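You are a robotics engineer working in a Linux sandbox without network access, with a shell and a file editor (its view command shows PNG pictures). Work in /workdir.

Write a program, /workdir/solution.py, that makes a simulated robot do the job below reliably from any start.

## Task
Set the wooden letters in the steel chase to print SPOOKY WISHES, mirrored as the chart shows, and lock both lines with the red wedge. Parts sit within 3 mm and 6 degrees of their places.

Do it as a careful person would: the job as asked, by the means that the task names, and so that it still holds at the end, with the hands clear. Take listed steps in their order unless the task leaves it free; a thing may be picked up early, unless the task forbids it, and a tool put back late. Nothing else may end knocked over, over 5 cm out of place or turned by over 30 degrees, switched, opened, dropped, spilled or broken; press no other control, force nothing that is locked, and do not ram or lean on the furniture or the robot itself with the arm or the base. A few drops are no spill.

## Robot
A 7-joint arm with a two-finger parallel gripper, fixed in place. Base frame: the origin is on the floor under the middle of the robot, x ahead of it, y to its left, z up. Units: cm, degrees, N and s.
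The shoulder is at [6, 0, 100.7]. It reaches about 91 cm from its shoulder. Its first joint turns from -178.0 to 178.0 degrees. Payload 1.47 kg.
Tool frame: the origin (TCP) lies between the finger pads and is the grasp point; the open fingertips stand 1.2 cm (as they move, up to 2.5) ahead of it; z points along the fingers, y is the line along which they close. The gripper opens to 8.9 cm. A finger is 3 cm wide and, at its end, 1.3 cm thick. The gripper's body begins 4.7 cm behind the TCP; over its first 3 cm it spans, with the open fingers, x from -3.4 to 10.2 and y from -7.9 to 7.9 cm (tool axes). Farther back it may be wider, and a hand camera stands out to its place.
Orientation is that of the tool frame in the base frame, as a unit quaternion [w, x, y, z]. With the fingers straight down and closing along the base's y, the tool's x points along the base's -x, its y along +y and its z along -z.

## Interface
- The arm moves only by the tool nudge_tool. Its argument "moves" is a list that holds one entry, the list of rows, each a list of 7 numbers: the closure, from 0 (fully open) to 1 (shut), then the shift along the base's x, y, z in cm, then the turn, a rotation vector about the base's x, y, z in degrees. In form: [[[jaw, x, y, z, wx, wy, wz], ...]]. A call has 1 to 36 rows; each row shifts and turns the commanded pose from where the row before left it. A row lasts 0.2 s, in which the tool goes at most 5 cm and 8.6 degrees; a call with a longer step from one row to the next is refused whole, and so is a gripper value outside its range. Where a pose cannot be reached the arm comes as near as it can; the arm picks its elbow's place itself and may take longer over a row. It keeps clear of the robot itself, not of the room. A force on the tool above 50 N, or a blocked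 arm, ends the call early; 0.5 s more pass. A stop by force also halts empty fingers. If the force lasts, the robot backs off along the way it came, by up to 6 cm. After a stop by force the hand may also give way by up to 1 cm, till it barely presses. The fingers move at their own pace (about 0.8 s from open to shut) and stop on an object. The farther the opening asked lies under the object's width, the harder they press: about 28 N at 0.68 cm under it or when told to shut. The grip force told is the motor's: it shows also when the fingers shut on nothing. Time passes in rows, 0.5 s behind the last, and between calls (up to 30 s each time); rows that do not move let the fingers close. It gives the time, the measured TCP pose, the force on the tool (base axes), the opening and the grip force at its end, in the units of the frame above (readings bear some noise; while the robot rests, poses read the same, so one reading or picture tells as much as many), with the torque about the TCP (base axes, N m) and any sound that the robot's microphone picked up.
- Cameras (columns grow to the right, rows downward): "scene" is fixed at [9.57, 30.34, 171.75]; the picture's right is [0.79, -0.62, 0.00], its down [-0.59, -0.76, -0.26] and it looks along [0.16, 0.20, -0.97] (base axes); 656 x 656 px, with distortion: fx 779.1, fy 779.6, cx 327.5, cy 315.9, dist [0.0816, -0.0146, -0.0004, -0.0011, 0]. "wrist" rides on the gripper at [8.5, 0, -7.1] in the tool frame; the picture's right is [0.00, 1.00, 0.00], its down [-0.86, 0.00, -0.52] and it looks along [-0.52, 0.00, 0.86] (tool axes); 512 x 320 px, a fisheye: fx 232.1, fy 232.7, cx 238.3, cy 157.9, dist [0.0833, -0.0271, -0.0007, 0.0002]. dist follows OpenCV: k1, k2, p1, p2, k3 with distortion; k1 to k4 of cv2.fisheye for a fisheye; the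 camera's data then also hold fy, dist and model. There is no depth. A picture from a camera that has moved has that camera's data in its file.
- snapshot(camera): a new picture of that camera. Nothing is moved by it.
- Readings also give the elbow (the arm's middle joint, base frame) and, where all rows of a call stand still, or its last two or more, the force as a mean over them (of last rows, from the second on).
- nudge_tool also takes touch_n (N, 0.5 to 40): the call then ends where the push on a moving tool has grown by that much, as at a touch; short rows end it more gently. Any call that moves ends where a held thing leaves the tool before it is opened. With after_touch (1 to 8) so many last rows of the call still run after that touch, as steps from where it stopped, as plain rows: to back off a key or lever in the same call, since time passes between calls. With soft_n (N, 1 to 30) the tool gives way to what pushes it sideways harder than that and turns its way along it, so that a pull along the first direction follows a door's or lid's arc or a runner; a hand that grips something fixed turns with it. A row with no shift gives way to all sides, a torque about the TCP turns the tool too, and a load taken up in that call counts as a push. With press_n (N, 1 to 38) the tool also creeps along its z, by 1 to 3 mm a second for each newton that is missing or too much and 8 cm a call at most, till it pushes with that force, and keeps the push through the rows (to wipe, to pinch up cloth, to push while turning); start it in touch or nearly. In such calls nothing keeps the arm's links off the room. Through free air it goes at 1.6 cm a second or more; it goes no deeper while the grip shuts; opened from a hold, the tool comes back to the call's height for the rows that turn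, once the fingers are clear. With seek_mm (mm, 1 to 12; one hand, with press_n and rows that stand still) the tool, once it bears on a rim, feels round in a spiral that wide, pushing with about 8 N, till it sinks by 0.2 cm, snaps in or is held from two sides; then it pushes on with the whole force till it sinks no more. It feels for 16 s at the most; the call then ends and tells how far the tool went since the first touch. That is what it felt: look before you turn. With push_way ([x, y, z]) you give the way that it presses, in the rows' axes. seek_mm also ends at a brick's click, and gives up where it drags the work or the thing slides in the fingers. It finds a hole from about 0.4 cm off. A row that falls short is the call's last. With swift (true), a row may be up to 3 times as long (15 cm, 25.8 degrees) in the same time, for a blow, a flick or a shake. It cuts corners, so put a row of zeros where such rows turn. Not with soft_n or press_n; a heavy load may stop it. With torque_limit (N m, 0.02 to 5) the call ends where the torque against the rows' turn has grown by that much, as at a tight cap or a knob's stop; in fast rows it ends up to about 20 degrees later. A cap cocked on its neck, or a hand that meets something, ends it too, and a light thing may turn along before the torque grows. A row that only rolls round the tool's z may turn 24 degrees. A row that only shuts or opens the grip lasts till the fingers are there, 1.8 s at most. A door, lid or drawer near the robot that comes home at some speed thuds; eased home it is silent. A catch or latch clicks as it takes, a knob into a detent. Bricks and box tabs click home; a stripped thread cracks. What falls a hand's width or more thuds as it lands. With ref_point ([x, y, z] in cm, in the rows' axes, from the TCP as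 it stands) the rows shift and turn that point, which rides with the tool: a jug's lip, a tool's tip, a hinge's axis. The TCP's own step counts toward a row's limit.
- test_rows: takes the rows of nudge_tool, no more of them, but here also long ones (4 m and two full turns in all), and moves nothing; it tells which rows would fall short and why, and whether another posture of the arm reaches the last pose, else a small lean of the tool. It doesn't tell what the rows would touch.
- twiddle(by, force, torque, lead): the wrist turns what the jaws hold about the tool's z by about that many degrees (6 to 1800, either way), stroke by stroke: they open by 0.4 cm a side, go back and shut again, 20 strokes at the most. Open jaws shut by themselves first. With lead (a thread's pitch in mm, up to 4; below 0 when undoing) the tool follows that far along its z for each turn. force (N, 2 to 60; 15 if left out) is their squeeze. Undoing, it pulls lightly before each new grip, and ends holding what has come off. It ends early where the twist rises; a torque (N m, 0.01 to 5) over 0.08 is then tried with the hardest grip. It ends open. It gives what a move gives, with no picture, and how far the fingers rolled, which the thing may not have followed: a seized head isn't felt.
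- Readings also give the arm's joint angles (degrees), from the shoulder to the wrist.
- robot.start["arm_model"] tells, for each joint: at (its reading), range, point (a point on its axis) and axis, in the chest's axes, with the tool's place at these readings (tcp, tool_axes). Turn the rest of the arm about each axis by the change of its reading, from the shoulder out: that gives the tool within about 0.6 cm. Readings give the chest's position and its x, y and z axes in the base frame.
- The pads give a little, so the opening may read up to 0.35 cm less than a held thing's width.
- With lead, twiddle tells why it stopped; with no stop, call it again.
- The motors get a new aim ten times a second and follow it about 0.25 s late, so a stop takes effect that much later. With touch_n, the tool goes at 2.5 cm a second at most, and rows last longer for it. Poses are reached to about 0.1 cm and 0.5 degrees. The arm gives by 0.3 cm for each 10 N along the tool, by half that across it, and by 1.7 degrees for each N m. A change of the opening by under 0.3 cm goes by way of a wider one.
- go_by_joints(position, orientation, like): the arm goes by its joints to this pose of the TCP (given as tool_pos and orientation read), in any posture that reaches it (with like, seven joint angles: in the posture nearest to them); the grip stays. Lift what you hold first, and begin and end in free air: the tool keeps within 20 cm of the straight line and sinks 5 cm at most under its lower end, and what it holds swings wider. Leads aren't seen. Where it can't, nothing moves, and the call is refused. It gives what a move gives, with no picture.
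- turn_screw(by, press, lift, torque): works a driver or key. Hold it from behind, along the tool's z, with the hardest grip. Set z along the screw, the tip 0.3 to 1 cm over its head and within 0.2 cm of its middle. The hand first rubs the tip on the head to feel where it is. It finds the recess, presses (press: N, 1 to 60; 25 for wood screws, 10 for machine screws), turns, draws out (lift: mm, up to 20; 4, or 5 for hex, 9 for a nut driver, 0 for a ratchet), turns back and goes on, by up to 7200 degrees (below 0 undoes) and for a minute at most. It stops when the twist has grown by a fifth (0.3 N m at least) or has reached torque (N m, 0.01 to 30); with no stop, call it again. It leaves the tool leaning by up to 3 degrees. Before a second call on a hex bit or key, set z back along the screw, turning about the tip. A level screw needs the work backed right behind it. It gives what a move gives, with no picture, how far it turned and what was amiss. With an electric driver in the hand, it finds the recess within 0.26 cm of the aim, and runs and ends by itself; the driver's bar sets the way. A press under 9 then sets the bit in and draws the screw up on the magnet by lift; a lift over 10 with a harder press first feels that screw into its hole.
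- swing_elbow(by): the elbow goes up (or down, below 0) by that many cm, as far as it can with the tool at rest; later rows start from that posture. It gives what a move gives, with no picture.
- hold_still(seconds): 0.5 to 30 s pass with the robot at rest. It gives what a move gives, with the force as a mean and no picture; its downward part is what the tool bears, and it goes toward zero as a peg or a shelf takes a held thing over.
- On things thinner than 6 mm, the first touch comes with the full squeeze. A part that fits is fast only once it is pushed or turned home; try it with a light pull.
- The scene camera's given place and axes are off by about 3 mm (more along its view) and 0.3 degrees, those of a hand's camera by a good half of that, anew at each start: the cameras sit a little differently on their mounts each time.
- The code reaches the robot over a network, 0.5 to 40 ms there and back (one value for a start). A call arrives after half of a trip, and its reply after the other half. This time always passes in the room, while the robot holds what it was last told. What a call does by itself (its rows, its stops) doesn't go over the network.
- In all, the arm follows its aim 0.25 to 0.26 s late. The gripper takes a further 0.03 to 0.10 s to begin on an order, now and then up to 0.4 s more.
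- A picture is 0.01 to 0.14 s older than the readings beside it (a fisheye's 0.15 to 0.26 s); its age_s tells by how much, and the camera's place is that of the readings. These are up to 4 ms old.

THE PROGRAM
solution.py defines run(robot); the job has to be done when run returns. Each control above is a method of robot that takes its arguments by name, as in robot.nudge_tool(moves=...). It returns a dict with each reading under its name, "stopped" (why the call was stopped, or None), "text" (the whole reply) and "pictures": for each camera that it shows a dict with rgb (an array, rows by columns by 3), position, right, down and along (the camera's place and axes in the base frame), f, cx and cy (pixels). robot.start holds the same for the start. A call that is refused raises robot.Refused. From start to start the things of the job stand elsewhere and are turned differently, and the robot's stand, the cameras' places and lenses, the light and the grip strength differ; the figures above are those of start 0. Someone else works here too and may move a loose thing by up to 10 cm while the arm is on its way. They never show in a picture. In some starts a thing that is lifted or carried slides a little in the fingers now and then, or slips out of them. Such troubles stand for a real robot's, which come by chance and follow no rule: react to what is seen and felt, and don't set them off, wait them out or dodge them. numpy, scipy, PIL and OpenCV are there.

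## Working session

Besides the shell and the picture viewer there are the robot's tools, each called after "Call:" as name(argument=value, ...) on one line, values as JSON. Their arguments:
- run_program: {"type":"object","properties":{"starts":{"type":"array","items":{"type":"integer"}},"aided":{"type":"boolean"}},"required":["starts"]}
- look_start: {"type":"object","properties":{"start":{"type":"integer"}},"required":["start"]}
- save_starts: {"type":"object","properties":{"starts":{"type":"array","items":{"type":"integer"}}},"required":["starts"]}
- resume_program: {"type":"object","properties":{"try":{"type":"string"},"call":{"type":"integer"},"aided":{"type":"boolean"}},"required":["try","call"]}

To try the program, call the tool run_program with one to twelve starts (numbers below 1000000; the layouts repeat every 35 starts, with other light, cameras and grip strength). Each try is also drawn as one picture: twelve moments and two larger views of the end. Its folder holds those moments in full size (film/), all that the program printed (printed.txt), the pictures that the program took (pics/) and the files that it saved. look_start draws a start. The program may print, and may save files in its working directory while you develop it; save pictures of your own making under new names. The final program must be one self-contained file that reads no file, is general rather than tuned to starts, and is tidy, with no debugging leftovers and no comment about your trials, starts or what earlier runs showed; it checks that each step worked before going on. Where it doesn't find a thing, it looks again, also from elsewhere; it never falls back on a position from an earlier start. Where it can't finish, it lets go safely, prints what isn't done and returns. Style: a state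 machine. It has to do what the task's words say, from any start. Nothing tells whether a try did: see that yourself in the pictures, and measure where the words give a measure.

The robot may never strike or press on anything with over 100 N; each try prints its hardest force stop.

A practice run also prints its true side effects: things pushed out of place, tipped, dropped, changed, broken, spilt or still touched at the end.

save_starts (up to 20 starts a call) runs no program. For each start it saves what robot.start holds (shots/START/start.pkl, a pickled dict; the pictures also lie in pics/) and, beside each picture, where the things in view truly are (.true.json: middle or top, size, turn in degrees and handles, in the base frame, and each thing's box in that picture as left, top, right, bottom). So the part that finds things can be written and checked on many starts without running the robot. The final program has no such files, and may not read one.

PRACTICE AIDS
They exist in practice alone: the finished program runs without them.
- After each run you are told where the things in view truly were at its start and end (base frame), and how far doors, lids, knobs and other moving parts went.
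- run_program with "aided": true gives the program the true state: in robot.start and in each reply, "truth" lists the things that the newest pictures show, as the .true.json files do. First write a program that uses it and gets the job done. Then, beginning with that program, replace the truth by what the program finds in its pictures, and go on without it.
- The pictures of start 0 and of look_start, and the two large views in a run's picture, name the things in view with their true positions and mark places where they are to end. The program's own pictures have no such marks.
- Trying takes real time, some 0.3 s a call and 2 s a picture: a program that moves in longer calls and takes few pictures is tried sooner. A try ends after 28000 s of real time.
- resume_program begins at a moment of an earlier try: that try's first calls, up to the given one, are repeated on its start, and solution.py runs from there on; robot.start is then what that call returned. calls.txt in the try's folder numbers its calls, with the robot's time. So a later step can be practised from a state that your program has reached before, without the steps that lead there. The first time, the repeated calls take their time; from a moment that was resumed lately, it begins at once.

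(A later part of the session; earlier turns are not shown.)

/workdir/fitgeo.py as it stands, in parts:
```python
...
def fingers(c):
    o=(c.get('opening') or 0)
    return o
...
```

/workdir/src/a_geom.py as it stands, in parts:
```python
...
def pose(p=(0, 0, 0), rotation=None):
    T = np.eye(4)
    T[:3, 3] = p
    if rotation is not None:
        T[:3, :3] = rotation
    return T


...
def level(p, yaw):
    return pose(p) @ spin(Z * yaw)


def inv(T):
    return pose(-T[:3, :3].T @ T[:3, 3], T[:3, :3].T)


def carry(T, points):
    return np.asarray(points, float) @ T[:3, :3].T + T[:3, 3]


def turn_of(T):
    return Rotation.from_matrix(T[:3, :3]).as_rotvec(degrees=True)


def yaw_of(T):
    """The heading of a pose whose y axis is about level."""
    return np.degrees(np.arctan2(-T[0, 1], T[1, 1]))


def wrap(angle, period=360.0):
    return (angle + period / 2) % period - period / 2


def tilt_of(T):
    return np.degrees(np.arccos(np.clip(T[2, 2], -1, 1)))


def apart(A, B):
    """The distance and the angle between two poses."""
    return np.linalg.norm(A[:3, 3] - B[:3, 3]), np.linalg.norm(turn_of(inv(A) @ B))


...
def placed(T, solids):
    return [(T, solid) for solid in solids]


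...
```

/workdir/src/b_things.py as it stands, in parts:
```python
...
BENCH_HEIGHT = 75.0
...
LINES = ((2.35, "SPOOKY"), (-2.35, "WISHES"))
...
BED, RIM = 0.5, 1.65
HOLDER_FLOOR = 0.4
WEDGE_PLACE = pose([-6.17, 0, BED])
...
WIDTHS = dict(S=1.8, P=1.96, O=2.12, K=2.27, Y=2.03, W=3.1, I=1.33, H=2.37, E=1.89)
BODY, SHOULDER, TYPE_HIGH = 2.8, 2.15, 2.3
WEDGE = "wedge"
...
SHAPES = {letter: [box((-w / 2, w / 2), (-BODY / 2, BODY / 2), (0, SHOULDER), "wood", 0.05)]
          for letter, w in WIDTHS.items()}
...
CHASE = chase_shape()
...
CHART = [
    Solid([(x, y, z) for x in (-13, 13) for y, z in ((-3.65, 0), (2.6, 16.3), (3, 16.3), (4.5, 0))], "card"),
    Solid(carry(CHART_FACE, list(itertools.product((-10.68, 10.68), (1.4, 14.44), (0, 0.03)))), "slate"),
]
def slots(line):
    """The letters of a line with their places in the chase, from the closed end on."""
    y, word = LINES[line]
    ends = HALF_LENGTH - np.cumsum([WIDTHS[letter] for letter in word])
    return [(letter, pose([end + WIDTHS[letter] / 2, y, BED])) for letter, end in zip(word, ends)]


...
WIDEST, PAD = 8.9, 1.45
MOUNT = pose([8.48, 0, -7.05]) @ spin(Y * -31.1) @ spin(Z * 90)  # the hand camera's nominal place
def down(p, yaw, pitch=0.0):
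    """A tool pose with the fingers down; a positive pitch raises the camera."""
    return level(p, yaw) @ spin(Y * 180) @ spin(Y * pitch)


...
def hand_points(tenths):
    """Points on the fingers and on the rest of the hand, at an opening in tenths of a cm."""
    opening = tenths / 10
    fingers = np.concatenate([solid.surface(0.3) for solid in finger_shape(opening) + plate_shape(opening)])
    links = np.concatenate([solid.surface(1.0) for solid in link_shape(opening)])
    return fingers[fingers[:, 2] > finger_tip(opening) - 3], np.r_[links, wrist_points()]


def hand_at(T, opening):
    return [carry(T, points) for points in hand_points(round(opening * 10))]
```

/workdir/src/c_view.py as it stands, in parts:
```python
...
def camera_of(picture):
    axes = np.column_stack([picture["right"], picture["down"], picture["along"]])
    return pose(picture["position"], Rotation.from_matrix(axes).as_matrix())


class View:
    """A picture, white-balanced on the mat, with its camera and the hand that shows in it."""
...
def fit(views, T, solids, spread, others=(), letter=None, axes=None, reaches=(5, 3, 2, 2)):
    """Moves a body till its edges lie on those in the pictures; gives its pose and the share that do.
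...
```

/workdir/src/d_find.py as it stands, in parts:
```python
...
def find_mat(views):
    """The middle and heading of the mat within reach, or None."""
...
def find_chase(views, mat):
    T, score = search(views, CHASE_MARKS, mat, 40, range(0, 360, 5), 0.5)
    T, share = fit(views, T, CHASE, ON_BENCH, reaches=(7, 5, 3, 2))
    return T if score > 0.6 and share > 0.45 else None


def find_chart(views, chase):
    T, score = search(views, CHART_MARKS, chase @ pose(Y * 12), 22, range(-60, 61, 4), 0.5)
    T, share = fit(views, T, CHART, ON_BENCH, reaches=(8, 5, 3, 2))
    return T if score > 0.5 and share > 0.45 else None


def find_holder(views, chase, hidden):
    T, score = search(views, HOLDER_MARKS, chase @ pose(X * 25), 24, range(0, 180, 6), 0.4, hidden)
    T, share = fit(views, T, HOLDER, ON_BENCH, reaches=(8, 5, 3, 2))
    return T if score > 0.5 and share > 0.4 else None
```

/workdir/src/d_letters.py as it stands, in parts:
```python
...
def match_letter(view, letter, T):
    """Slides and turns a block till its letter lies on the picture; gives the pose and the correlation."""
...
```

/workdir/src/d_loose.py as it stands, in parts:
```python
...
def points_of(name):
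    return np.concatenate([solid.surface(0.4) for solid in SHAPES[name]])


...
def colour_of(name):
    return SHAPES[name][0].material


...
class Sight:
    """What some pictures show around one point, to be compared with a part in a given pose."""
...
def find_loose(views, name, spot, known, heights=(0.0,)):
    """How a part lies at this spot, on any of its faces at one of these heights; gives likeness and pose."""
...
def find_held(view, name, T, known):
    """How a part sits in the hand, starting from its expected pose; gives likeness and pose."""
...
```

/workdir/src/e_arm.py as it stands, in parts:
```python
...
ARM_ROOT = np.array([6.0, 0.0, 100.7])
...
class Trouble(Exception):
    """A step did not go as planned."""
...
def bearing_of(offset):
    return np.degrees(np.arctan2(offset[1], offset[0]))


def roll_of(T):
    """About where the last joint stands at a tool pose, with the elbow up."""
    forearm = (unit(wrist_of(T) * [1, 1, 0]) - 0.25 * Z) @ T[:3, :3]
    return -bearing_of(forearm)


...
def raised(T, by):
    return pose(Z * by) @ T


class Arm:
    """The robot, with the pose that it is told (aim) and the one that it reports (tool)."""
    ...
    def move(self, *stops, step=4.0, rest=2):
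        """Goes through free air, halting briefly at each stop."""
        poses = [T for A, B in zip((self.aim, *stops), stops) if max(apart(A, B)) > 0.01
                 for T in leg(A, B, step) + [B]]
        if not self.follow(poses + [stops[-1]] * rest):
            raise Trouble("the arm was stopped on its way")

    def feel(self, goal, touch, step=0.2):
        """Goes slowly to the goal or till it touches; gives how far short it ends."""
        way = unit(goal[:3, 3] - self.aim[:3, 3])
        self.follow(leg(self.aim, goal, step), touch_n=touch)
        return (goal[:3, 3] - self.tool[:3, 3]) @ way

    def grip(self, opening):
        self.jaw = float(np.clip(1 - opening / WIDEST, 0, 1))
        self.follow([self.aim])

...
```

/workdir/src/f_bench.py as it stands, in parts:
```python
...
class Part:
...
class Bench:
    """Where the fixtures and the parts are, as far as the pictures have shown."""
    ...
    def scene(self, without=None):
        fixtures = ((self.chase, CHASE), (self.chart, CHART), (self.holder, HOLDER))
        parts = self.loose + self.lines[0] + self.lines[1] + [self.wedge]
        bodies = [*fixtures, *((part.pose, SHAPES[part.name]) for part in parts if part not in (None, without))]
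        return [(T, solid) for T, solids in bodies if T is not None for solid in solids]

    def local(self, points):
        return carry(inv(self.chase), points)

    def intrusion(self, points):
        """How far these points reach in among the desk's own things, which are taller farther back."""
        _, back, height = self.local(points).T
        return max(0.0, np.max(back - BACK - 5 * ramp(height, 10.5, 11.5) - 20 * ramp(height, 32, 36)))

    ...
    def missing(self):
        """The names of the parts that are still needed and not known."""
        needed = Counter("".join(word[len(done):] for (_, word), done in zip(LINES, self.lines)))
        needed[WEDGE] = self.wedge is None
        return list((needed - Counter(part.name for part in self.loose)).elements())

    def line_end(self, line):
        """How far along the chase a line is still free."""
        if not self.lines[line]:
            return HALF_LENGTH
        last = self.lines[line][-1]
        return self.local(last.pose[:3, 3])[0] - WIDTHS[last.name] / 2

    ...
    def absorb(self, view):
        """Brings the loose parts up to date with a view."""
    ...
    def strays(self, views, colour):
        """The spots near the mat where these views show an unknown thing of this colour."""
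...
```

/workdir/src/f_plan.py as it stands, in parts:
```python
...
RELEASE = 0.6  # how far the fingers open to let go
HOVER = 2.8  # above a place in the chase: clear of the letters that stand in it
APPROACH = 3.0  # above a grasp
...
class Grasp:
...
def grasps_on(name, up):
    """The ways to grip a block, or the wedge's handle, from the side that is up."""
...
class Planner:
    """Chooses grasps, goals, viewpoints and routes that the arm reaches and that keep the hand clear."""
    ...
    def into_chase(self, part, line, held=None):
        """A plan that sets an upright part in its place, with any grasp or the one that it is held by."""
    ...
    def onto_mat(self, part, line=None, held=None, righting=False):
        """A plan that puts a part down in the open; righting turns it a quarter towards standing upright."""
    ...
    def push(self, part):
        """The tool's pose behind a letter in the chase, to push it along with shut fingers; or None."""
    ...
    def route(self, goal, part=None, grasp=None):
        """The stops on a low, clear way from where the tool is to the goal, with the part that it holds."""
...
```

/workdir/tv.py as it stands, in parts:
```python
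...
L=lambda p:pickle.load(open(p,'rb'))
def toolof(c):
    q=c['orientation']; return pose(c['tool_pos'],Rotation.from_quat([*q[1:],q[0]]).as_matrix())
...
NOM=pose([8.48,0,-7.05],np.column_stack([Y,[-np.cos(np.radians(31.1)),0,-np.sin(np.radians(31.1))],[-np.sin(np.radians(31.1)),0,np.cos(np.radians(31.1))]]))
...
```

```bash
cd /workdir && cat > src/g_job.py <<'E'
# ---------------------------------------------------------------- the job

# Places in the chase's frame to look at: the usual ones, then those for a part that is still missing.
STATIONS = ((17, 10), (33, 12), (34, -1), (18, -1))
FAR_STATIONS = ((0, 0), (-15, 0), (10, 17), (26, 18), (41, 16), (42, 2), (26, 4), (-24, 8))
DODGES = (0.0, 0.0, 0.12, -0.12, 0.24, -0.24)  # across the line, try by try
MOST_STEPS, MOST_TROUBLES = 700, 30


class Job:
    """The state machine: each state does one step, checks it and returns the next state."""

    def __init__(self, robot):
        self.robot, self.arm, self.bench = robot, Arm(robot), Bench()
        self.planner = Planner(self.arm, self.bench)
        self.views, self.leads, self.plan = [], [], None
        self.holding, self.done = False, False
        self.tries, self.searches, self.pushes = 0, 0, 0

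    def run(self):
        state, troubles = self.locate, 0
        for _ in range(MOST_STEPS):
            try:
                state = state()
            except (Trouble, self.robot.Refused) as trouble:
                print(f"{state.__name__}: {trouble}")
                troubles += 1
                state = self.recover if troubles < MOST_TROUBLES else None
            if state is None:
                break
        self.retire()

    # ------------------------------------------------------------ shared steps

    def travel(self, goal):
        load = (self.plan.part, self.plan.grasp) if self.holding else ()
        self.arm.move(*self.planner.route(goal, *load))

    def look(self):
        view = self.arm.look()
        self.bench.absorb(view)
        self.views = self.views[-11:] + [view]
        return view

    def look_at(self, point, distance, unlike=None):
        """A new view of a point, or None if the hand can't get one."""
        viewpoint = self.planner.viewpoint(point, distance, unlike)
        if viewpoint is None:
            return None
        self.travel(viewpoint)
        return self.look()

    def still_holds(self):
        return abs(self.arm.opening - self.plan.grasp.width) < 0.4

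    def identify(self, colour, spot):
        """Looks at an unknown thing from two sides and notes it if it is one of the missing parts."""
        first = self.look_at(spot, 22)
        spots = [other for other in self.bench.strays([first] if first else [], colour) if np.linalg.norm(other - spot) < 4]
        names = {name for name in self.bench.missing() if colour_of(name) == colour}
        if not spots or not names:
            return
        views = [view for view in (first, self.look_at(spots[0], 20, first.eye)) if view]
        heights = (0, HOLDER_FLOOR) if self.bench.local(spot)[0] > 13 else (0, BED, RIM, BED + TYPE_HIGH)
        found = [(*find_loose(views, name, spots[0], self.bench.scene(), heights), name)
                 for name in names if name in self.bench.missing()]
        likeness, T, name = max(found, key=lambda result: result[0], default=(0, None, None))
        if likeness > 0.55:
            self.bench.loose.append(Part(name, T))

    # ------------------------------------------------------------ finding things

    def locate(self):
        """Finds the chase and the chart from high above."""
        picture = self.robot.snapshot(camera="scene")["pictures"]["scene"]
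        mat = find_mat([View(picture, camera_of(picture))])
        bearings = [bearing_of((self.arm.tool if mat is None else mat)[:3, 3] - ARM_ROOT), 75, 40, 5, -30, -65]
        for count, bearing in enumerate(bearings):
            outlook = level(ARM_ROOT, bearing) @ down([40, 0, 6], 180, 28)
            (self.arm.move if count else self.arm.elbow_up)(outlook)
            views = [self.arm.look()]
            mat = find_mat(views)
            chase = None if mat is None else find_chase(views, mat)
            for x, y in () if chase is None else ((-1, -5), (-9, -8), (7, -8)):
                self.arm.move(chase @ down([x, y, 25], 270, 25))
                views.append(self.arm.look())
                chart = find_chart(views[-1:], chase)
                if chart is not None and (closer := find_chase(views[-1:], chase)) is not None:
                    self.bench.chase, self.bench.chart = closer, chart
                    return self.survey
        print("the chase and its chart were not found")
        return None

    def survey(self):
        """Reads the letters on the mat and finds the wedge's holder."""
        for x, y in STATIONS:
            self.look_at(carry(self.bench.chase, [x, y, 1]), 27)
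        self.bench.holder = find_holder(self.views, self.bench.chase, placed(self.bench.chart, CHART))
        return self.search

    def search(self):
        """Looks for missing parts: where one was lost, at unknown things, then all over the bench."""
        for point in self.leads:
            self.look_at(point, 24)
        self.leads, examined = [], []
        for station in (None, *FAR_STATIONS, *STATIONS):
            if station and self.bench.missing():
                self.look_at(carry(self.bench.chase, [*station, 1]), 25)
            for colour in ("red", "wood"):
                for spot in self.bench.strays(self.views, colour):
                    sought = any(colour_of(name) == colour for name in self.bench.missing())
                    if sought and all(np.linalg.norm(spot - other) > 2.5 for other in examined):
                        examined.append(spot)
                        self.identify(colour, spot)
        self.searches = self.searches + 1 if self.bench.missing() else 0
        return self.choose

    # ------------------------------------------------------------ fetching a part

    def plan_for(self, part, line):
        """Straight into the chase if that can be done; else upright, or to a better place, on the mat."""
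        wanted = (part.name, line) in self.bench.wanted()
        return (wanted and self.planner.into_chase(part, line)
                or tilt_of(part.pose) > 45 and self.planner.onto_mat(part, line, righting=True)
                or self.planner.onto_mat(part, line))

    def choose(self):
        """Picks the next part and the way to move it."""
        wanted = dict(self.bench.wanted())
        if not wanted:
            return self.inspect
        if self.bench.missing() and self.searches < 2:
            return self.search
        on_chase = [part for part in self.bench.loose if np.all(abs(self.bench.local(part.middle)[:2]) < (8.3, 5.1))]
        parts = on_chase or [part for part in self.bench.loose if part.name in wanted]
        parts.sort(key=lambda part: (wanted.get(part.name) or 0, np.linalg.norm(part.middle - self.arm.aim[:3, 3])))
        neighbours = [other for part in parts for other in self.bench.loose
                      if other is not part and np.linalg.norm(other.middle - part.middle) < 6]
        for part in parts + neighbours:
            self.plan = self.plan_for(part, wanted.get(part.name))
            if self.plan:
                self.tries = 0
                return self.approach
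        print(f"no way was found to fetch {' or '.join(wanted)}")
        return None

    def approach(self):
        """Goes over the part and makes sure, from close by, what it is and where."""
        part = self.plan.part
        self.arm.grip(self.plan.opening)
        self.travel(raised(self.plan.pick, APPROACH))
        view = self.look()
        if part in self.bench.loose:
            others = self.bench.scene(part)
            spread = (0.3, 0.3, 0, 0, 0, 3) if part.trust or part.name == WEDGE else (0.15, 0.15, 0, 0, 0, 2)
            part.pose = fit([view], part.pose, SHAPES[part.name], spread, others, part.name)[0]
            if Sight([view], part.name, part.middle, others).likeness(part.pose) < 0.5:
                self.bench.loose.remove(part)
        if part not in self.bench.loose:
            self.leads.append(part.middle)
            return self.choose
        self.plan = self.plan_for(part, self.plan.line)
        if not self.plan:
            return self.choose
        distance, angle = apart(self.arm.aim, raised(self.plan.pick, APPROACH))
        self.tries += 1
        return self.grasp if distance < 2.5 and angle < 25 or self.tries > 3 else self.approach

    def grasp(self):
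        plan = self.plan
        if abs(self.arm.opening - plan.opening) > 0.25:
            self.arm.grip(plan.opening)
        self.travel(raised(plan.pick, APPROACH))
        self.planner.failed.append(plan.pick)
        if self.arm.feel(plan.pick, 5, 0.35) > 0.3:
            raise Trouble(f"the fingers met something on the way down to {plan.part.name}")
        self.arm.grip(plan.grasp.width - 0.8)
        if not self.still_holds():
            raise Trouble(f"the fingers did not close on {plan.part.name}")
        self.planner.failed.pop()
        self.holding, self.tries = True, 0
        self.arm.move(raised(self.arm.aim, APPROACH), step=1.0, rest=0)
        return self.bring

    def bring(self):
        self.travel(raised(self.plan.goal @ self.plan.grasp.tool, HOVER))
        if not self.still_holds():
            raise Trouble(f"{self.plan.part.name} has left the fingers")
        return self.align

    # ------------------------------------------------------------ setting it

    def refit_chase(self, view, extra=()):
        """Moves the chase, with what is set in it, to where this view shows it."""
        bench = self.bench
        others = [item for item in bench.scene(self.plan.part) if item[1] not in CHASE] + list(extra)
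        T, share = fit([view], bench.chase, CHASE, (0.25, 0.25, 0, 0, 0, 0.3), others)
        if share > 0.4:
            for part in bench.lines[0] + bench.lines[1]:
                part.pose = T @ inv(bench.chase) @ part.pose
            bench.chase = T

    def align(self):
        """Sees how the part sits in the fingers and where its place is, and aims anew."""
        plan, part, view = self.plan, self.plan.part, self.arm.look(empty=False)
        expected = view.tool @ inv(plan.grasp.tool)
        part.pose = find_held(view, part.name, expected, self.bench.scene(part))[1]
        plan.grasp = held = Grasp(inv(part.pose) @ view.tool, plan.grasp.width)
        if plan.final and self.tries < len(DODGES):
            self.refit_chase(view, placed(part.pose, SHAPES[part.name]))
            plan = self.planner.into_chase(part, plan.line, held)
        elif plan.final or not self.planner.choose(part, [(0, plan)], held=True):
            plan = None
        plan = plan or self.planner.onto_mat(part, self.plan.line, held)
        if plan is None:
            raise Trouble(f"no place was found for {part.name} as it is held")
        self.plan = plan
        distance, angle = apart(self.arm.aim, raised(plan.goal @ plan.grasp.tool, HOVER))
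        if distance > 2.0 or angle > 12:
            return self.bring
        return self.insert if plan.final else self.set_down

    def insert(self):
        """Lowers the part into the chase by feel; on the rim it lifts it again for another try."""
        plan, (along, across) = self.plan, self.bench.chase[:3, :2].T
        seat = pose(across * DODGES[self.tries]) @ plan.goal @ plan.grasp.tool
        self.tries += 1
        self.arm.move(raised(seat, HOVER), step=0.6, rest=0)
        short = self.arm.feel(raised(seat, 0.1), 5)
        if not self.still_holds():
            raise Trouble(f"{plan.part.name} has left the fingers")
        if plan.part.name == WEDGE and short < 0.8:
            return self.lock
        if short > 0.45:
            self.arm.move(raised(self.arm.aim, HOVER - short), step=0.6)
            return self.align
        if short > 0.15:
            self.arm.move(raised(self.arm.aim, 0.12), rest=0)
        if abs(plan.grasp.tool[1, 1]) > 0.7 or not self.bench.lines[plan.line]:
            gap = self.bench.line_end(plan.line) - self.bench.local(plan.goal[:3, 3])[0] - WIDTHS[plan.part.name] / 2
            self.arm.feel(pose(along * (gap + self.bench.slack(plan.line) + 0.2)) @ self.arm.aim, 4, 0.12)
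        return self.release

    def lock(self):
        """Pushes the wedge home."""
        seat = self.plan.goal @ self.plan.grasp.tool
        if self.arm.feel(raised(self.arm.aim, seat[2, 3] - self.arm.aim[2, 3] - 0.9), 20, 0.1) > 1.2:
            self.arm.move(raised(self.arm.aim, HOVER), step=0.6)
            return self.align
        return self.release

    def set_down(self):
        rest = self.plan.goal @ self.plan.grasp.tool
        self.arm.move(raised(rest, HOVER), step=0.6, rest=0)
        if self.arm.feel(raised(rest, -0.1), 4) > 0.8:
            raise Trouble(f"{self.plan.part.name} met something on its way down")
        return self.release

    def release(self):
        plan, part = self.plan, self.plan.part
        shift = (self.arm.tool @ inv(plan.grasp.tool))[:3, 3] - plan.goal[:3, 3]
        along = self.bench.chase[:3, 0]
        part.pose = pose(along * (shift @ along) if plan.final else shift * [1, 1, 0]) @ plan.goal
        part.trust = 0.0
        self.arm.grip(plan.grasp.width + RELEASE)
        self.holding, self.pushes, self.views = False, 0, []
        self.arm.move(raised(self.arm.aim, APPROACH), step=0.8)
        return self.check if plan.final else self.choose

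    def seated(self, view, part, line):
        """The part's pose if this view shows it standing square in its line, or the wedge in its slot."""
        if part.name == WEDGE:
            T, share = fit([view], part.pose, SHAPES[WEDGE], (0.2, 0.2, 0.2, 0, 0, 2), self.bench.scene(part))
            distance, angle = apart(T, self.bench.chase @ WEDGE_PLACE)
            return T if share > 0.5 and distance < 0.4 and angle < 5 else None
        T, score = match_letter(view, part.name, part.pose)
        square = abs(self.bench.local(T[:3, 3])[1] - LINES[line][0]) < 0.25 and apart(T, self.bench.chase)[1] < 8
        return T if score > 0.75 and square else None

    def check(self):
        """Makes sure that the part stands in the chase, and that its line has no gap."""
        bench, part, line = self.bench, self.plan.part, self.plan.line
        if part in bench.loose:
            bench.loose.remove(part)
            if line is None:
                bench.wedge = part
            else:
                bench.lines[line].append(part)
        view = self.arm.look()
        self.refit_chase(view, placed(part.pose, SHAPES[part.name]))
        T = self.seated(view, part, line)
        if T is None and (view := self.look_at(part.middle, 20)):
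            self.refit_chase(view, placed(part.pose, SHAPES[part.name]))
            T = self.seated(view, part, line)
        if T is None:
            bench.wedge = None
            bench.lines = tuple([other for other in parts if other is not part] for parts in bench.lines)
            raise Trouble(f"{part.name} does not stand in its place")
        if line is not None:
            part.pose = bench.chase @ pose([bench.local(T[:3, 3])[0], LINES[line][0], BED])
            if bench.slack(line) > 0.22 and self.pushes < 2:
                return self.close_gap
        return self.choose

    def close_gap(self):
        """Pushes a line together with the shut fingers."""
        part, along = self.plan.part, self.bench.chase[:3, 0]
        self.pushes += 1
        self.arm.grip(0)
        behind = self.planner.push(part)
        if behind is None:
            return self.choose
        self.travel(raised(behind, HOVER))
        if self.arm.feel(behind, 4, 0.35) < 0.3:
            slack = self.bench.slack(self.plan.line)
            short = self.arm.feel(pose(along * (slack + 0.55)) @ behind, 5, 0.15)
            part.pose = pose(along * np.clip(slack + 0.2 - short, 0, slack)) @ part.pose
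            self.arm.move(pose(-along * 0.3) @ self.arm.aim, rest=0)
        self.arm.move(raised(self.arm.aim, HOVER), step=0.8, rest=0)
        self.arm.grip(5.0)
        return self.check

    # ------------------------------------------------------------ ending

    def inspect(self):
        """Reads both lines and the wedge once more from above."""
        bench = self.bench
        self.arm.grip(WIDEST)
        wrong = [(part, line) for line in (0, 1) for part in bench.lines[line]] + [(bench.wedge, None)]
        eye = None
        for x in (0, -3, 3):
            view = wrong and self.look_at(carry(bench.chase, [x, 0, 2]), 22, eye)
            if view:
                self.refit_chase(view, placed(bench.wedge.pose, SHAPES[WEDGE]))
                wrong, eye = [(part, line) for part, line in wrong if self.seated(view, part, line) is None], view.eye
        self.done = not wrong
        if wrong:
            print("not seen in place:", *(part.name for part, _ in wrong))
        return None

    def recover(self):
        """After trouble: goes on with a part that is still held, or frees the hand and looks again."""
        if self.bench.chase is None:
            return self.locate
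        if self.holding and self.still_holds():
            self.arm.move(raised(self.arm.aim, 2), step=0.8)
            self.tries += 1
            return self.align
        if self.holding:
            self.holding, self.views = False, []
            self.bench.loose.remove(self.plan.part)
            self.leads.append(np.r_[self.arm.tool[:2, 3], BENCH_HEIGHT + 1])
        elif self.plan and self.arm.opening < self.plan.opening - 0.5:
            self.arm.grip(self.plan.opening)
        if self.arm.aim[2, 3] < BENCH_HEIGHT + 10:
            self.arm.move(raised(self.arm.aim, APPROACH), step=0.8)
        return self.choose

    def retire(self):
        """Puts down what is held, takes the hand clear and says what is left undone."""
        try:
            if self.holding:
                self.arm.feel(raised(self.arm.aim, BENCH_HEIGHT - self.arm.aim[2, 3]), 4, 0.3)
                self.arm.grip(self.arm.opening + RELEASE)
            self.arm.move(raised(self.arm.aim, max(0.0, BENCH_HEIGHT + 22 - self.arm.aim[2, 3])), step=2.0)
        except (Trouble, self.robot.Refused) as trouble:
            print(f"retire: {trouble}")
        if self.done:
            print("SPOOKY WISHES is set and locked.")
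        else:
            lines = " / ".join("".join(part.name for part in parts) or "-" for parts in self.bench.lines)
            print(f"Not finished. Set so far: {lines}; the wedge is {'in' if self.bench.wedge else 'not in'}.")


def run(robot):
    Job(robot).run()
E
cat > exp/dev.py <<'E'


# ================================================================ development wrapper
import pickle, time, traceback
np.set_printoptions(suppress=True, precision=2, linewidth=200)
_log = open('log.txt', 'w'); _J = None; _n = [0]; _t = [0.0]
def LOG(*a): print(*a, file=_log, flush=True)
def _uv(T):
    C = _J.bench.chase
    if C is None: return '%s yaw %.1f' % (T[:3, 3], yaw_of(T))
    return '%s yaw %.1f tilt %.0f' % (carry(inv(C), T[:3, 3]), wrap(yaw_of(T) - yaw_of(C)), tilt_of(T))
class Spy:
    def __init__(s, r): s.r = r; s.start = r.start; s.Refused = r.Refused; s.calls = 0; s.truth = None
    def __getattr__(s, name):
        def f(**k):
            out = getattr(s.r, name)(**k); s.calls += 1
            if name == 'snapshot': s.pic = out['pictures'][k['camera']]; s.truth = out.get('truth')
            elif name == 'test_rows':
                if 'would fall short' in out: LOG('    #%d test' % s.calls, str(out['would fall short'])[:140])
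            else:
                _t[0] = out['time']; w, *v = out['orientation']; T = pose(out['tool_pos'], Rotation.from_quat([*v, w]).as_matrix())
                C = _J.bench.chase; R = np.eye(3) if C is None else C[:3, :3]
                LOG('    #%d %.0fs' % (s.calls, out['time']), name if name != 'nudge_tool' else 'n%d' % len(k['moves'][0]), k.get('touch_n', ''), _uv(T), 'F', (np.array(out['ft_force']) @ R).round(0), 'op', out['opening'],
                    'J', np.round(out['joint angles']).astype(int)[[2, 5, 6]], (out['stopped'] or '')[:70], 'SHORT' * ('out of reach' in out['text']), *[v for k2, v in out.items() if 'sound' in k2])
            return out
        return f
def _wrap_state(name):
    f = getattr(Job, name)
    def g(self):
        p = self.plan; t0 = time.process_time()
        LOG('%s %s' % (name.upper(), p.part.name if p else ''))
        r = f(self); p = self.plan
        if name in ('choose', 'approach', 'align') and p: LOG('  plan', p.part.name, _uv(p.part.pose), '| G', p.grasp.tool[:3, 3], 'yaw %.1f tilt %.1f' % (yaw_of(p.grasp.tool), 180 - tilt_of(p.grasp.tool)), 'op %.1f' % p.opening, '| goal', _uv(p.goal), p.final, 'cpu %.1f' % (time.process_time() - t0))
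        if name in ('survey', 'search'): LOG('  loose', *['%s%s%.0f/%.2f' % (q.name, self.bench.local(q.middle)[:2].round(0), tilt_of(q.pose), q.trust) for q in self.bench.loose], 'missing', self.bench.missing())
        if name == 'locate' and self.bench.chase is not None: LOG('  chase', self.bench.chase[:3, 3], yaw_of(self.bench.chase), 'chart', _uv(self.bench.chart))
        if name == 'check' and p.line is not None: LOG('  slack %.2f' % self.bench.slack(p.line))
        return r
    g.__name__ = name; setattr(Job, name, g)
for _s in 'locate survey search choose approach grasp bring align insert lock set_down release check close_gap inspect recover retire'.split():
    _wrap_state(_s)
_look = Arm.look
def _look2(self, empty=True):
    v = _look(self, empty); _n[0] += 1; b = _J.bench; P = lambda q: (q.name, q.pose, q.trust)
    pickle.dump(dict(pic=self.robot.pic, camera=v.camera, tool=v.tool, opening=self.opening, truth=self.robot.truth, chase=b.chase, chart=b.chart, holder=b.holder,
                     loose=[P(q) for q in b.loose], lines=[[P(q) for q in l] for l in b.lines], plan=_J.plan and (P(_J.plan.part), _J.plan.grasp.tool, _J.plan.goal, _J.plan.line)), open('v%03d.pkl' % _n[0], 'wb'))
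    LOG('    #%d view %d' % (self.robot.calls, _n[0]), np.median(self.mount_errors, 0) if _n[0] in (1, 12) and self.mount_errors else '')
    return v
Arm.look = _look2
def _spy(name, show):
    f = globals()[name]
    def g(*a, **k):
        r = f(*a, **k); LOG('     ', name, show(a, r)); return r
    globals()[name] = g
_spy('find_held', lambda a, r: '%.2f moved %s %s' % (r[0], (inv(a[2]) @ r[1])[:3, 3], turn_of(inv(a[2]) @ r[1])))
_spy('find_loose', lambda a, r: '%s %.2f %s' % (a[1], r[0], _uv(r[1])))
_print = print
def print(*a, **k):
    _print(*a, **k)
    if 'file' not in k: LOG('PRINT', *a)
def run(robot):
    global _J
    _J = Job(Spy(robot))
    try: _J.run()
    except Exception: print(traceback.format_exc()[-900:])
    print('time %.0f calls %d views %d' % (_t[0], _J.robot.calls, _n[0]))
E
cat > build.sh <<'E'
#!/bin/bash
cd /workdir
cat src/a_geom.py src/b_things.py src/c_view.py src/d_find.py src/d_letters.py src/d_loose.py src/e_arm.py src/f_bench.py src/f_plan.py src/g_job.py > final.py
if [ "$1" = final ]; then cp final.py solution.py; else cat final.py exp/dev.py "$@" > solution.py; fi
python -m py_compile solution.py && wc -l final.py
E
chmod +x build.sh; ./build.sh
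cat > t3.py <<'E'
from tv import *
from types import SimpleNamespace as NS
print(turn_of(MOUNT),turn_of(NOM)); print([len(p) for p in hand_points(28)],len(points_of('S')),len(grasps_on('S',(0,0,1))),len(grasps_on(WEDGE,(0,0,1))))
for s in (0,4,7): st=L(f'shots/{s}/start.pkl'); print(roll_of(toolof(st)),st['joint angles'][6])
W=L('world010.pkl')
def world(s):
    C,K,H,Tw=W[s]; b=Bench(); b.chase,b.chart,b.holder=C,K,H
    for x in json.load(open(f'shots/{s}/pics/000_scene.true.json'))['things']:
        if 'letter' in x['name']: b.loose.append(Part(x['name'].split()[1].upper(),level([*x['centre'][:2],75],x['yaw'])))
        if 'wedge' in x['name']: b.loose.append(Part(WEDGE,Tw if x['tilt']>5 else level([*x['centre'][:2],x['foot_top_z'][0]],x['yaw'])))
    return b
if __name__=='__main__':
  for s in W:
    b=world(s); arm=NS(aim=b.chase@down([20,0,20],270,22),opening=4.,can_reach=lambda st:True); P=Planner(arm,b); t0=time.time(); out=[]
    for _ in range(16):
        if not b.wanted(): break
        name,line=b.wanted()[0]; part=[p for p in b.loose if p.name==name][0]
        plan=P.into_chase(part,line) or (tilt_of(part.pose)>45 and P.onto_mat(part,line,righting=True)) or P.onto_mat(part,line)
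        if not plan: out.append(name+' NONE'); break
        g=plan.grasp.tool; pit=np.degrees(np.arcsin(plan.pick[2,0]))
        try:
            arm.opening=plan.opening; r1=P.route(raised(plan.pick,APPROACH)); arm.aim=raised(plan.pick,APPROACH); arm.opening=plan.grasp.width
            r2=P.route(raised(plan.goal@g,HOVER),part,plan.grasp); arm.aim=raised(plan.goal@g,HOVER); hh=max((T@inv(g))[2,3] for T in r2)-75
        except Trouble: hh=-1
        intr=b.intrusion(hand_at(plan.pick,plan.opening)[1])
        out.append('%s%s%s%d h%.0f%s'%(name[0],'' if plan.final else '>mat','x' if abs(g[1,1])<.7 else '|',round(pit),hh,' i%.0f'%intr if intr>.5 else ''))
        if plan.final:
            b.loose.remove(part)
            if line is None: b.wedge=part
            else: part.pose=b.chase@slots(line)[len(b.lines[line])][1]; b.lines[line].append(part)
        else: part.pose=plan.goal
    print(s,', '.join(out),round(time.time()-t0))
E
python t3.py
```

```text
1668 final.py
[-24.37 -24.37  87.58] [-24.37 -24.37  87.58]
[906, 1188] 216 652 608
-143.70964013046515 -142.5
-177.86462760819802 -154.1
-78.7861823215255 -78.9
1 Sx10 h3, P|0 h5, O|0 h5, O|10 h5, K|10 h5, Yx10 h3, W|0 h3, I|0 h5, S|30 h5, H|0 h5, E|0 h5, S|20 h5, wx0 h5 7
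3 S|0 h3, P|0 h5, Ox20 h3, O|0 h5, K|0 h5, Y|-10 h5, W|0 h3, I|0 h5, S|0 h5, H|20 h5, E|0 h5, S|0 h5 i2, wx10 h5 6
4 Sx0 h3, P>matx20 h6, P|0 h5, O|10 h5, O|10 h5, K|10 h5, Y|-20 h5, W|0 h6, I|0 h5, S|0 h5, H|0 h5, E|0 h5, S|0 h5, wx10 h5 12
5 S|-10 h3 i3, P|-10 h5, O|30 h5, Ox20 h3 i1, Kx0 h5, Yx10 h-1, W|0 h3, I|10 h5, S|0 h5, H|0 h5, E|20 h5, S|0 h5, wx0 h5 8
15 Sx10 h3, Px0 h3, Ox20 h5, Ox0 h3, Kx0 h3, Y>mat|20 h-1, Yx0 h3, W|0 h3, I|0 h5 i2, S|0 h5, H|-20 h5 i2, E|0 h5, Sx0 h5, wx0 h5 20
19 Sx20 h3, P|0 h5, O|0 h5, O|0 h5, Kx10 h5, Yx20 h3, W|0 h3, I|0 h5, S|0 h5, H|30 h5, E|0 h5, S|0 h5, wx10 h5 8
20 S|0 h3 i1, P|0 h5, O|0 h5 i3, O|0 h5, Kx0 h3, Y|0 h5 i1, W|0 h3, I|0 h5 i2, S|0 h5, H|0 h5, E|0 h5, S|0 h5, w>mat|60 h6, wx0 h5 8
22 S|0 h3, P|10 h5, O|20 h5, O|10 h5, K|-20 h5, Y>matx20 h3, Y|20 h5, Wx0 h3, I|0 h5, S|0 h5, H|0 h5, Ex10 h5, S|30 h5, wx20 h5 9
25 Sx0 h3, P>matx30 h4, Px10 h3, Ox20 h3, Ox0 h3, K|0 h5, Y|0 h6 i1, W|0 h3, I|0 h5, S|0 h5, Hx20 h5, E|0 h5, S|0 h5, wx0 h5 11
26 Sx0 h3, P|-10 h5, O|0 h5, O|0 h5, K|0 h5, Y|0 h5, W|0 h3, I|0 h5 i1, S|10 h5, H|0 h5, E|0 h5, S|10 h5, wx0 h5 7
29 Sx0 h3, P|0 h5, O|0 h5, O|20 h5, K|0 h5, Y|0 h5 i4, W|0 h3, I|0 h5, S|0 h5, H|0 h5, Ex30 h5, S|0 h5, wx0 h5 8
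32 S NONE 8
```

```bash
cd /workdir && cat build.sh && wc -l src/*.py exp/dev.py && cat src/a_geom.py src/b_things.py
```

```text
#!/bin/bash
cd /workdir
cat src/a_geom.py src/b_things.py src/c_view.py src/d_find.py src/d_letters.py src/d_loose.py src/e_arm.py src/f_bench.py src/f_plan.py src/g_job.py > final.py
if [ "$1" = final ]; then cp final.py solution.py; else cat final.py exp/dev.py "$@" > solution.py; fi
python -m py_compile solution.py && wc -l final.py
  157 src/a_geom.py
  152 src/b_things.py
  224 src/c_view.py
   70 src/d_find.py
   87 src/d_letters.py
  118 src/d_loose.py
  130 src/e_arm.py
   98 src/f_bench.py
  256 src/f_plan.py
  376 src/g_job.py
   65 exp/dev.py
 1733 total
import functools
import heapq
import itertools
from collections import Counter
from dataclasses import dataclass

import cv2
import numpy as np
from scipy import ndimage
from scipy.spatial import ConvexHull
from scipy.spatial.transform import Rotation

# ---------------------------------------------------------------- geometry

X, Y, Z = np.eye(3)


def pose(p=(0, 0, 0), rotation=None):
    T = np.eye(4)
    T[:3, 3] = p
    if rotation is not None:
        T[:3, :3] = rotation
    return T


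def spin(vector):
    """The turn by a rotation vector in degrees, as a pose."""
    return pose(rotation=Rotation.from_rotvec(np.radians(vector)).as_matrix())


def level(p, yaw):
    return pose(p) @ spin(Z * yaw)


def inv(T):
    return pose(-T[:3, :3].T @ T[:3, 3], T[:3, :3].T)


def carry(T, points):
    return np.asarray(points, float) @ T[:3, :3].T + T[:3, 3]


def turn_of(T):
    return Rotation.from_matrix(T[:3, :3]).as_rotvec(degrees=True)


def yaw_of(T):
    """The heading of a pose whose y axis is about level."""
    return np.degrees(np.arctan2(-T[0, 1], T[1, 1]))


def wrap(angle, period=360.0):
    return (angle + period / 2) % period - period / 2


def tilt_of(T):
    return np.degrees(np.arccos(np.clip(T[2, 2], -1, 1)))


def apart(A, B):
    """The distance and the angle between two poses."""
    return np.linalg.norm(A[:3, 3] - B[:3, 3]), np.linalg.norm(turn_of(inv(A) @ B))


def unit(v):
    return v / (np.linalg.norm(v, axis=-1, keepdims=True) + 1e-12)


class Solid:
    """A convex body of one material."""

    def __init__(self, corners, material):
        hull = ConvexHull(corners)
        self.corners = hull.points[hull.vertices]
        self.planes = np.unique(hull.equations.round(6), axis=0)
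        self.material = material

    def entry(self, origin, rays):
        """How far each ray runs before it enters the body (inf: it misses)."""
        speed = rays @ self.planes[:, :3].T
        gap = self.planes[:, :3] @ origin + self.planes[:, 3]
        t = -gap / np.where(abs(speed) < 1e-9, 1e-9, speed)
        inward = speed <= -1e-9
        near = np.where(inward, t, -np.inf).max(-1)
        far = np.where(inward, np.inf, t).min(-1)
        return np.where((near < far) & (far > 0), near, np.inf)

    def surface(self, step):
        """Points about a step apart all over the body."""
        points = []
        for triangle in self.corners[ConvexHull(self.corners).simplices]:
            count = int(np.linalg.norm(triangle - np.roll(triangle, 1, 0), axis=1).max() / step * 1.5) + 1
            points += [np.array([i, j, count - i - j]) @ triangle / count
                       for i in range(count + 1) for j in range(count + 1 - i)]
        cells = np.unique(np.floor(np.array(points) / step), axis=0, return_index=True)[1]
        return np.r_[self.corners, np.array(points)[cells]]

    def outline(self, eye, step):
        """Points on the silhouette seen from eye, and the outward direction at each."""
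        middle = self.corners.mean(0)
        sight = unit(self.corners - eye)
        ahead = unit(sight.mean(0))
        side = unit(np.cross(ahead, np.eye(3)[abs(ahead).argmin()]))
        flat = sight @ np.c_[side, np.cross(ahead, side)] / np.maximum(sight @ ahead, 0.02)[:, None]
        ring = self.corners[cv2.convexHull(flat.astype(np.float32), returnPoints=False).ravel()]
        points, outward = [np.zeros((0, 3))], [np.zeros((0, 3))]
        for a, b in zip(ring, np.roll(ring, -1, 0)):
            count = int(np.linalg.norm(b - a) / step)
            if count:
                normal = unit(np.cross(b - a, a - eye))
                points.append(a + (b - a) * (np.arange(count)[:, None] + 0.5) / count)
                outward.append(np.tile(normal * np.sign(normal @ (a - middle)), (count, 1)))
        return np.concatenate(points), np.concatenate(outward)


def box(xs, ys, zs, material, bevel=0.0):
    corners = np.array(list(itertools.product(xs, ys, zs)), float)
    if bevel:
        inward = bevel * np.sign(corners.mean(0) - corners)
        corners = np.concatenate([corners + inward * (1 - axis) for axis in np.eye(3)])
    return Solid(corners, material)


def placed(T, solids):
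    return [(T, solid) for solid in solids]


def cast(scene, eye, targets):
    """The material and distance of the first solid on the way from eye through each target."""
    rays = unit(targets - eye)
    depth = np.full(len(rays), np.inf)
    material = np.full(len(rays), "", dtype="U8")
    for T, solid in scene:
        t = solid.entry(carry(inv(T), eye), rays @ T[:3, :3])
        material[t < depth] = solid.material
        depth = np.minimum(depth, t)
    return material, depth


class Obstacles:
    """Placed solids on the bench, made ready for many questions of distance."""

    def __init__(self, scene):
        corners = [carry(T, solid.corners) for T, solid in scene]
        self.low = np.reshape([points.min(0) for points in corners], (-1, 3))
        self.high = np.reshape([points.max(0) for points in corners], (-1, 3))
        self.planes = [solid.planes @ inv(T) for T, solid in scene]

    def clearance(self, points, enough=1.5):
        """How far the points stay from the bench and the solids, up to enough; below 0 inside one."""
        low, high = points.min(0), points.max(0)
        least = min(enough, low[2] - BENCH_HEIGHT)
        for k in np.flatnonzero(((self.low < high + enough) & (self.high > low - enough)).all(1)):
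            least = min(least, (points @ self.planes[k][:, :3].T + self.planes[k][:, 3]).max(1).min())
        return least


# ---------------------------------------------------------------- the things on the bench

BENCH_HEIGHT = 75.0

# The chase's frame: x towards the closed end, y towards the upper line, z up from the mat.
BACK = 19.0  # behind this line the desk's own things stand
LINES = ((2.35, "SPOOKY"), (-2.35, "WISHES"))
HALF_LENGTH, HALF_WIDTH, WALL, BAR = 6.99, 3.8, 1.3, 0.9
BED, RIM = 0.5, 1.65
HOLDER_FLOOR = 0.4
WEDGE_PLACE = pose([-6.17, 0, BED])

# A block's frame: at the middle of its foot, x across the letter, y towards its head.
WIDTHS = dict(S=1.8, P=1.96, O=2.12, K=2.27, Y=2.03, W=3.1, I=1.33, H=2.37, E=1.89)
BODY, SHOULDER, TYPE_HIGH = 2.8, 2.15, 2.3
WEDGE = "wedge"
EITHER_WAY = ("O", "I", "H", WEDGE)  # the same after half a turn

# The raised, mirrored letters as seen from above, in hundredths of a cm.
OUTLINES = {
    "S": "-68,98 -51,110 -26,117 2,118 33,115 55,103 69,81 75,51 71,17 55,-7 33,-22 8,-36 -2,-47 "
         "0,-58 9,-61 18,-56 22,-44 73,-44 73,-101 52,-111 27,-116 -1,-118 -31,-113 -56,-98 "
         "-72,-74 -77,-44 -71,-11 -53,13 -28,29 -3,40 4,49 1,58 -9,60 -18,56 -22,46 -68,46",
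    "P": "83,116 83,68 70,68 70,-66 84,-66 84,-116 -16,-116 -16,-66 2,-66 2,-23 -32,-22 -57,-13 "
         "-76,6 -84,31 -84,62 -75,92 -56,110 -27,116 / 2,68 2,19 -7,20 -16,28 -18,45 -16,60 -8,67",
    "O": "25,116 58,107 81,82 90,35 90,-35 81,-82 58,-107 25,-116 -25,-116 -58,-107 -81,-82 "
         "-90,-35 -90,35 -81,82 -58,107 -25,116 / 8,63 16,48 16,-48 8,-63 -8,-63 -16,-48 -16,48 "
         "-8,63",
    "K": "-96,116 -6,116 -6,68 -14,68 21,29 21,68 8,68 8,116 98,116 98,67 85,67 85,-67 97,-67 "
         "97,-118 7,-118 7,-67 18,-67 18,-32 8,-32 -34,-118 -99,-118 -99,-67 -82,-65 -43,24 -84,68 "
         "-96,68",
    "Y": "-87,117 -18,117 -18,68 -22,68 -7,21 8,68 1,68 1,117 86,117 86,69 77,69 32,-37 32,-62 "
         "43,-62 43,-117 -43,-117 -43,-62 -31,-62 -31,-37 -74,69 -87,69",
    "W": "-141,117 -65,117 -65,66 -69,66 -61,-6 -41,117 28,117 48,-6 59,66 50,66 50,117 140,117 "
         "140,66 128,66 93,-117 23,-117 -2,11 -26,-117 -96,-117 -131,66 -141,66",
    "I": "52,116 52,67 38,67 38,-67 52,-67 52,-116 -52,-116 -52,-67 -38,-67 -38,67 -52,67 -52,116",
    "H": "17,20 17,66 5,66 5,116 104,116 104,68 92,68 92,-68 104,-68 104,-116 5,-116 5,-69 17,-69 "
         "17,-19 -17,-19 -17,-69 -5,-69 -5,-116 -104,-116 -104,-68 -92,-68 -92,68 -104,68 -104,116 "
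         "-5,116 -5,66 -17,66 -17,20",
    "E": "-79,116 79,116 79,68 67,68 67,-63 79,-63 79,-117 -79,-117 -79,-21 -26,-21 -26,-63 3,-63 "
         "3,-13 -18,-13 -18,21 3,21 3,69 -26,69 -26,27 -79,27",
}
GLYPHS = {letter: [np.array([pair.split(",") for pair in ring.split()], float) / 100
                   for ring in rings.split("/")] for letter, rings in OUTLINES.items()}


def chase_shape():
    long, wide = HALF_LENGTH + WALL, HALF_WIDTH + WALL
    walls = [((-long, long), (side * HALF_WIDTH, side * wide)) for side in (-1, 1)]
    walls += [((side * HALF_LENGTH, side * long), (-wide, wide)) for side in (-1, 1)]
    walls.append(((-5.17, long), (-BAR, BAR)))
    bed = box((-long + 0.3, long - 0.3), (-wide + 0.3, wide - 0.3), (0, BED), "bed")
    return [bed] + [box(xs, ys, (0, RIM), "steel", 0.09) for xs, ys in walls]


def wedge_shape():
    """The wedge's frame: at the middle of its foot, x across it, y along it."""
    rings = ((0.31, 3.42, 0.0), (0.79, 3.7, 0.8), (0.79, 3.7, 2.2))
    body = [(i * x, j * y, z) for x, y, z in rings for i in (-1, 1) for j in (-1, 1)]
    return [Solid(body, "red"), box((-0.6, 0.6), (-1.8, 1.8), (2.2, 4.0), "red", 0.08)]


SHAPES = {letter: [box((-w / 2, w / 2), (-BODY / 2, BODY / 2), (0, SHOULDER), "wood", 0.05)]
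          for letter, w in WIDTHS.items()}
SHAPES[WEDGE] = wedge_shape()
CHASE = chase_shape()
HOLDER = [box(xs, ys, (0, 1.7), "wood") for side in (-1, 1)
          for xs, ys in (((side * 0.95, side * 1.95), (-4.95, 4.95)), ((-1.95, 1.95), (side * 3.95, side * 4.95)))]
HOLDER.append(box((-1.5, 1.5), (-4.5, 4.5), (0, HOLDER_FLOOR), "wood"))

CHART_FACE = pose([0, -3.65, 0]) @ spin(X * 69)
CHART = [
    Solid([(x, y, z) for x in (-13, 13) for y, z in ((-3.65, 0), (2.6, 16.3), (3, 16.3), (4.5, 0))], "card"),
    Solid(carry(CHART_FACE, list(itertools.product((-10.68, 10.68), (1.4, 14.44), (0, 0.03)))), "slate"),
]


def slots(line):
    """The letters of a line with their places in the chase, from the closed end on."""
    y, word = LINES[line]
    ends = HALF_LENGTH - np.cumsum([WIDTHS[letter] for letter in word])
    return [(letter, pose([end + WIDTHS[letter] / 2, y, BED])) for letter, end in zip(word, ends)]


# ---------------------------------------------------------------- the hand (tool frame)

WIDEST, PAD = 8.9, 1.45
MOUNT = pose([8.48, 0, -7.05]) @ spin(Y * -31.1) @ spin(Z * 90)  # the hand camera's nominal place


def down(p, yaw, pitch=0.0):
    """A tool pose with the fingers down; a positive pitch raises the camera."""
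    return level(p, yaw) @ spin(Y * 180) @ spin(Y * pitch)


def finger_tip(opening):
    """How far the tips stand ahead of the tool's origin: the fingers swing on links."""
    return np.sqrt(5.5 ** 2 - (opening / 2 - 0.92) ** 2) - 3.1


def finger_shape(opening):
    tip = finger_tip(opening)
    profile = ((0, 0.06), (0.2, 0), (0.74, 0), (0, 3.7), (0.92, 3.7))
    return [Solid([(x, side * (opening / 2 + y), tip - back) for x in (-PAD, PAD) for y, back in profile], "finger")
            for side in (-1, 1)]


def plate_shape(opening):
    """The plates that the fingers are screwed to."""
    inner, tip = opening / 2, finger_tip(opening)
    return [box((-0.9, 1.2), (side * (inner + 0.3), side * (inner + 1.7)), (tip - 4, tip - 1.2), "link")
            for side in (-1, 1)]


def link_shape(opening):
    """What carries the fingers, as far as the hand camera sees it."""
    inner, tip = opening / 2, finger_tip(opening)
    solids = [box((-2.6, 2.6), (-5.3, 5.3), (-9, -4.4), "link")]
    for side in (-1, 1):
        profile = ((inner - 0.3, tip - 3.2), (inner + 2.0, tip - 2.7), (inner + 4.0, tip - 5), (inner - 0.3, -5))
        solids.append(Solid([(x, side * y, z) for x in (-1.8, 1.8) for y, z in profile], "link"))
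        solids.append(box((-1, 1), (side * 5, side * 8.3), (-8, -4.7), "link"))
    return solids


@functools.cache
def hand_shape(opening):
    return finger_shape(opening) + plate_shape(opening) + link_shape(opening)


@functools.cache
def wrist_points():
    """Points on the gripper's body, the camera with its bracket, and the wrist."""
    barrel = [(5 * np.cos(a), 5 * np.sin(a), z) for a in np.radians(range(0, 360, 30)) for z in (-12, -30)]
    solids = [box((-3.5, 3.5), (-5.3, 5.3), (-12, -6), "link"), box((-5.4, -3), (-3, 3), (-12.5, -7.5), "link"),
              box((6.8, 10.2), (-1.5, 1.5), (-9.2, -5.3), "link"), box((3, 8), (-1, 1), (-12, -7.5), "link")]
    return np.concatenate([solid.surface(1.2) for solid in solids] + [Solid(barrel, "link").surface(2.0)])


@functools.cache
def hand_points(tenths):
    """Points on the fingers and on the rest of the hand, at an opening in tenths of a cm."""
    opening = tenths / 10
    fingers = np.concatenate([solid.surface(0.3) for solid in finger_shape(opening) + plate_shape(opening)])
    links = np.concatenate([solid.surface(1.0) for solid in link_shape(opening)])
    return fingers[fingers[:, 2] > finger_tip(opening) - 3], np.r_[links, wrist_points()]


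def hand_at(T, opening):
    return [carry(T, points) for points in hand_points(round(opening * 10))]
```

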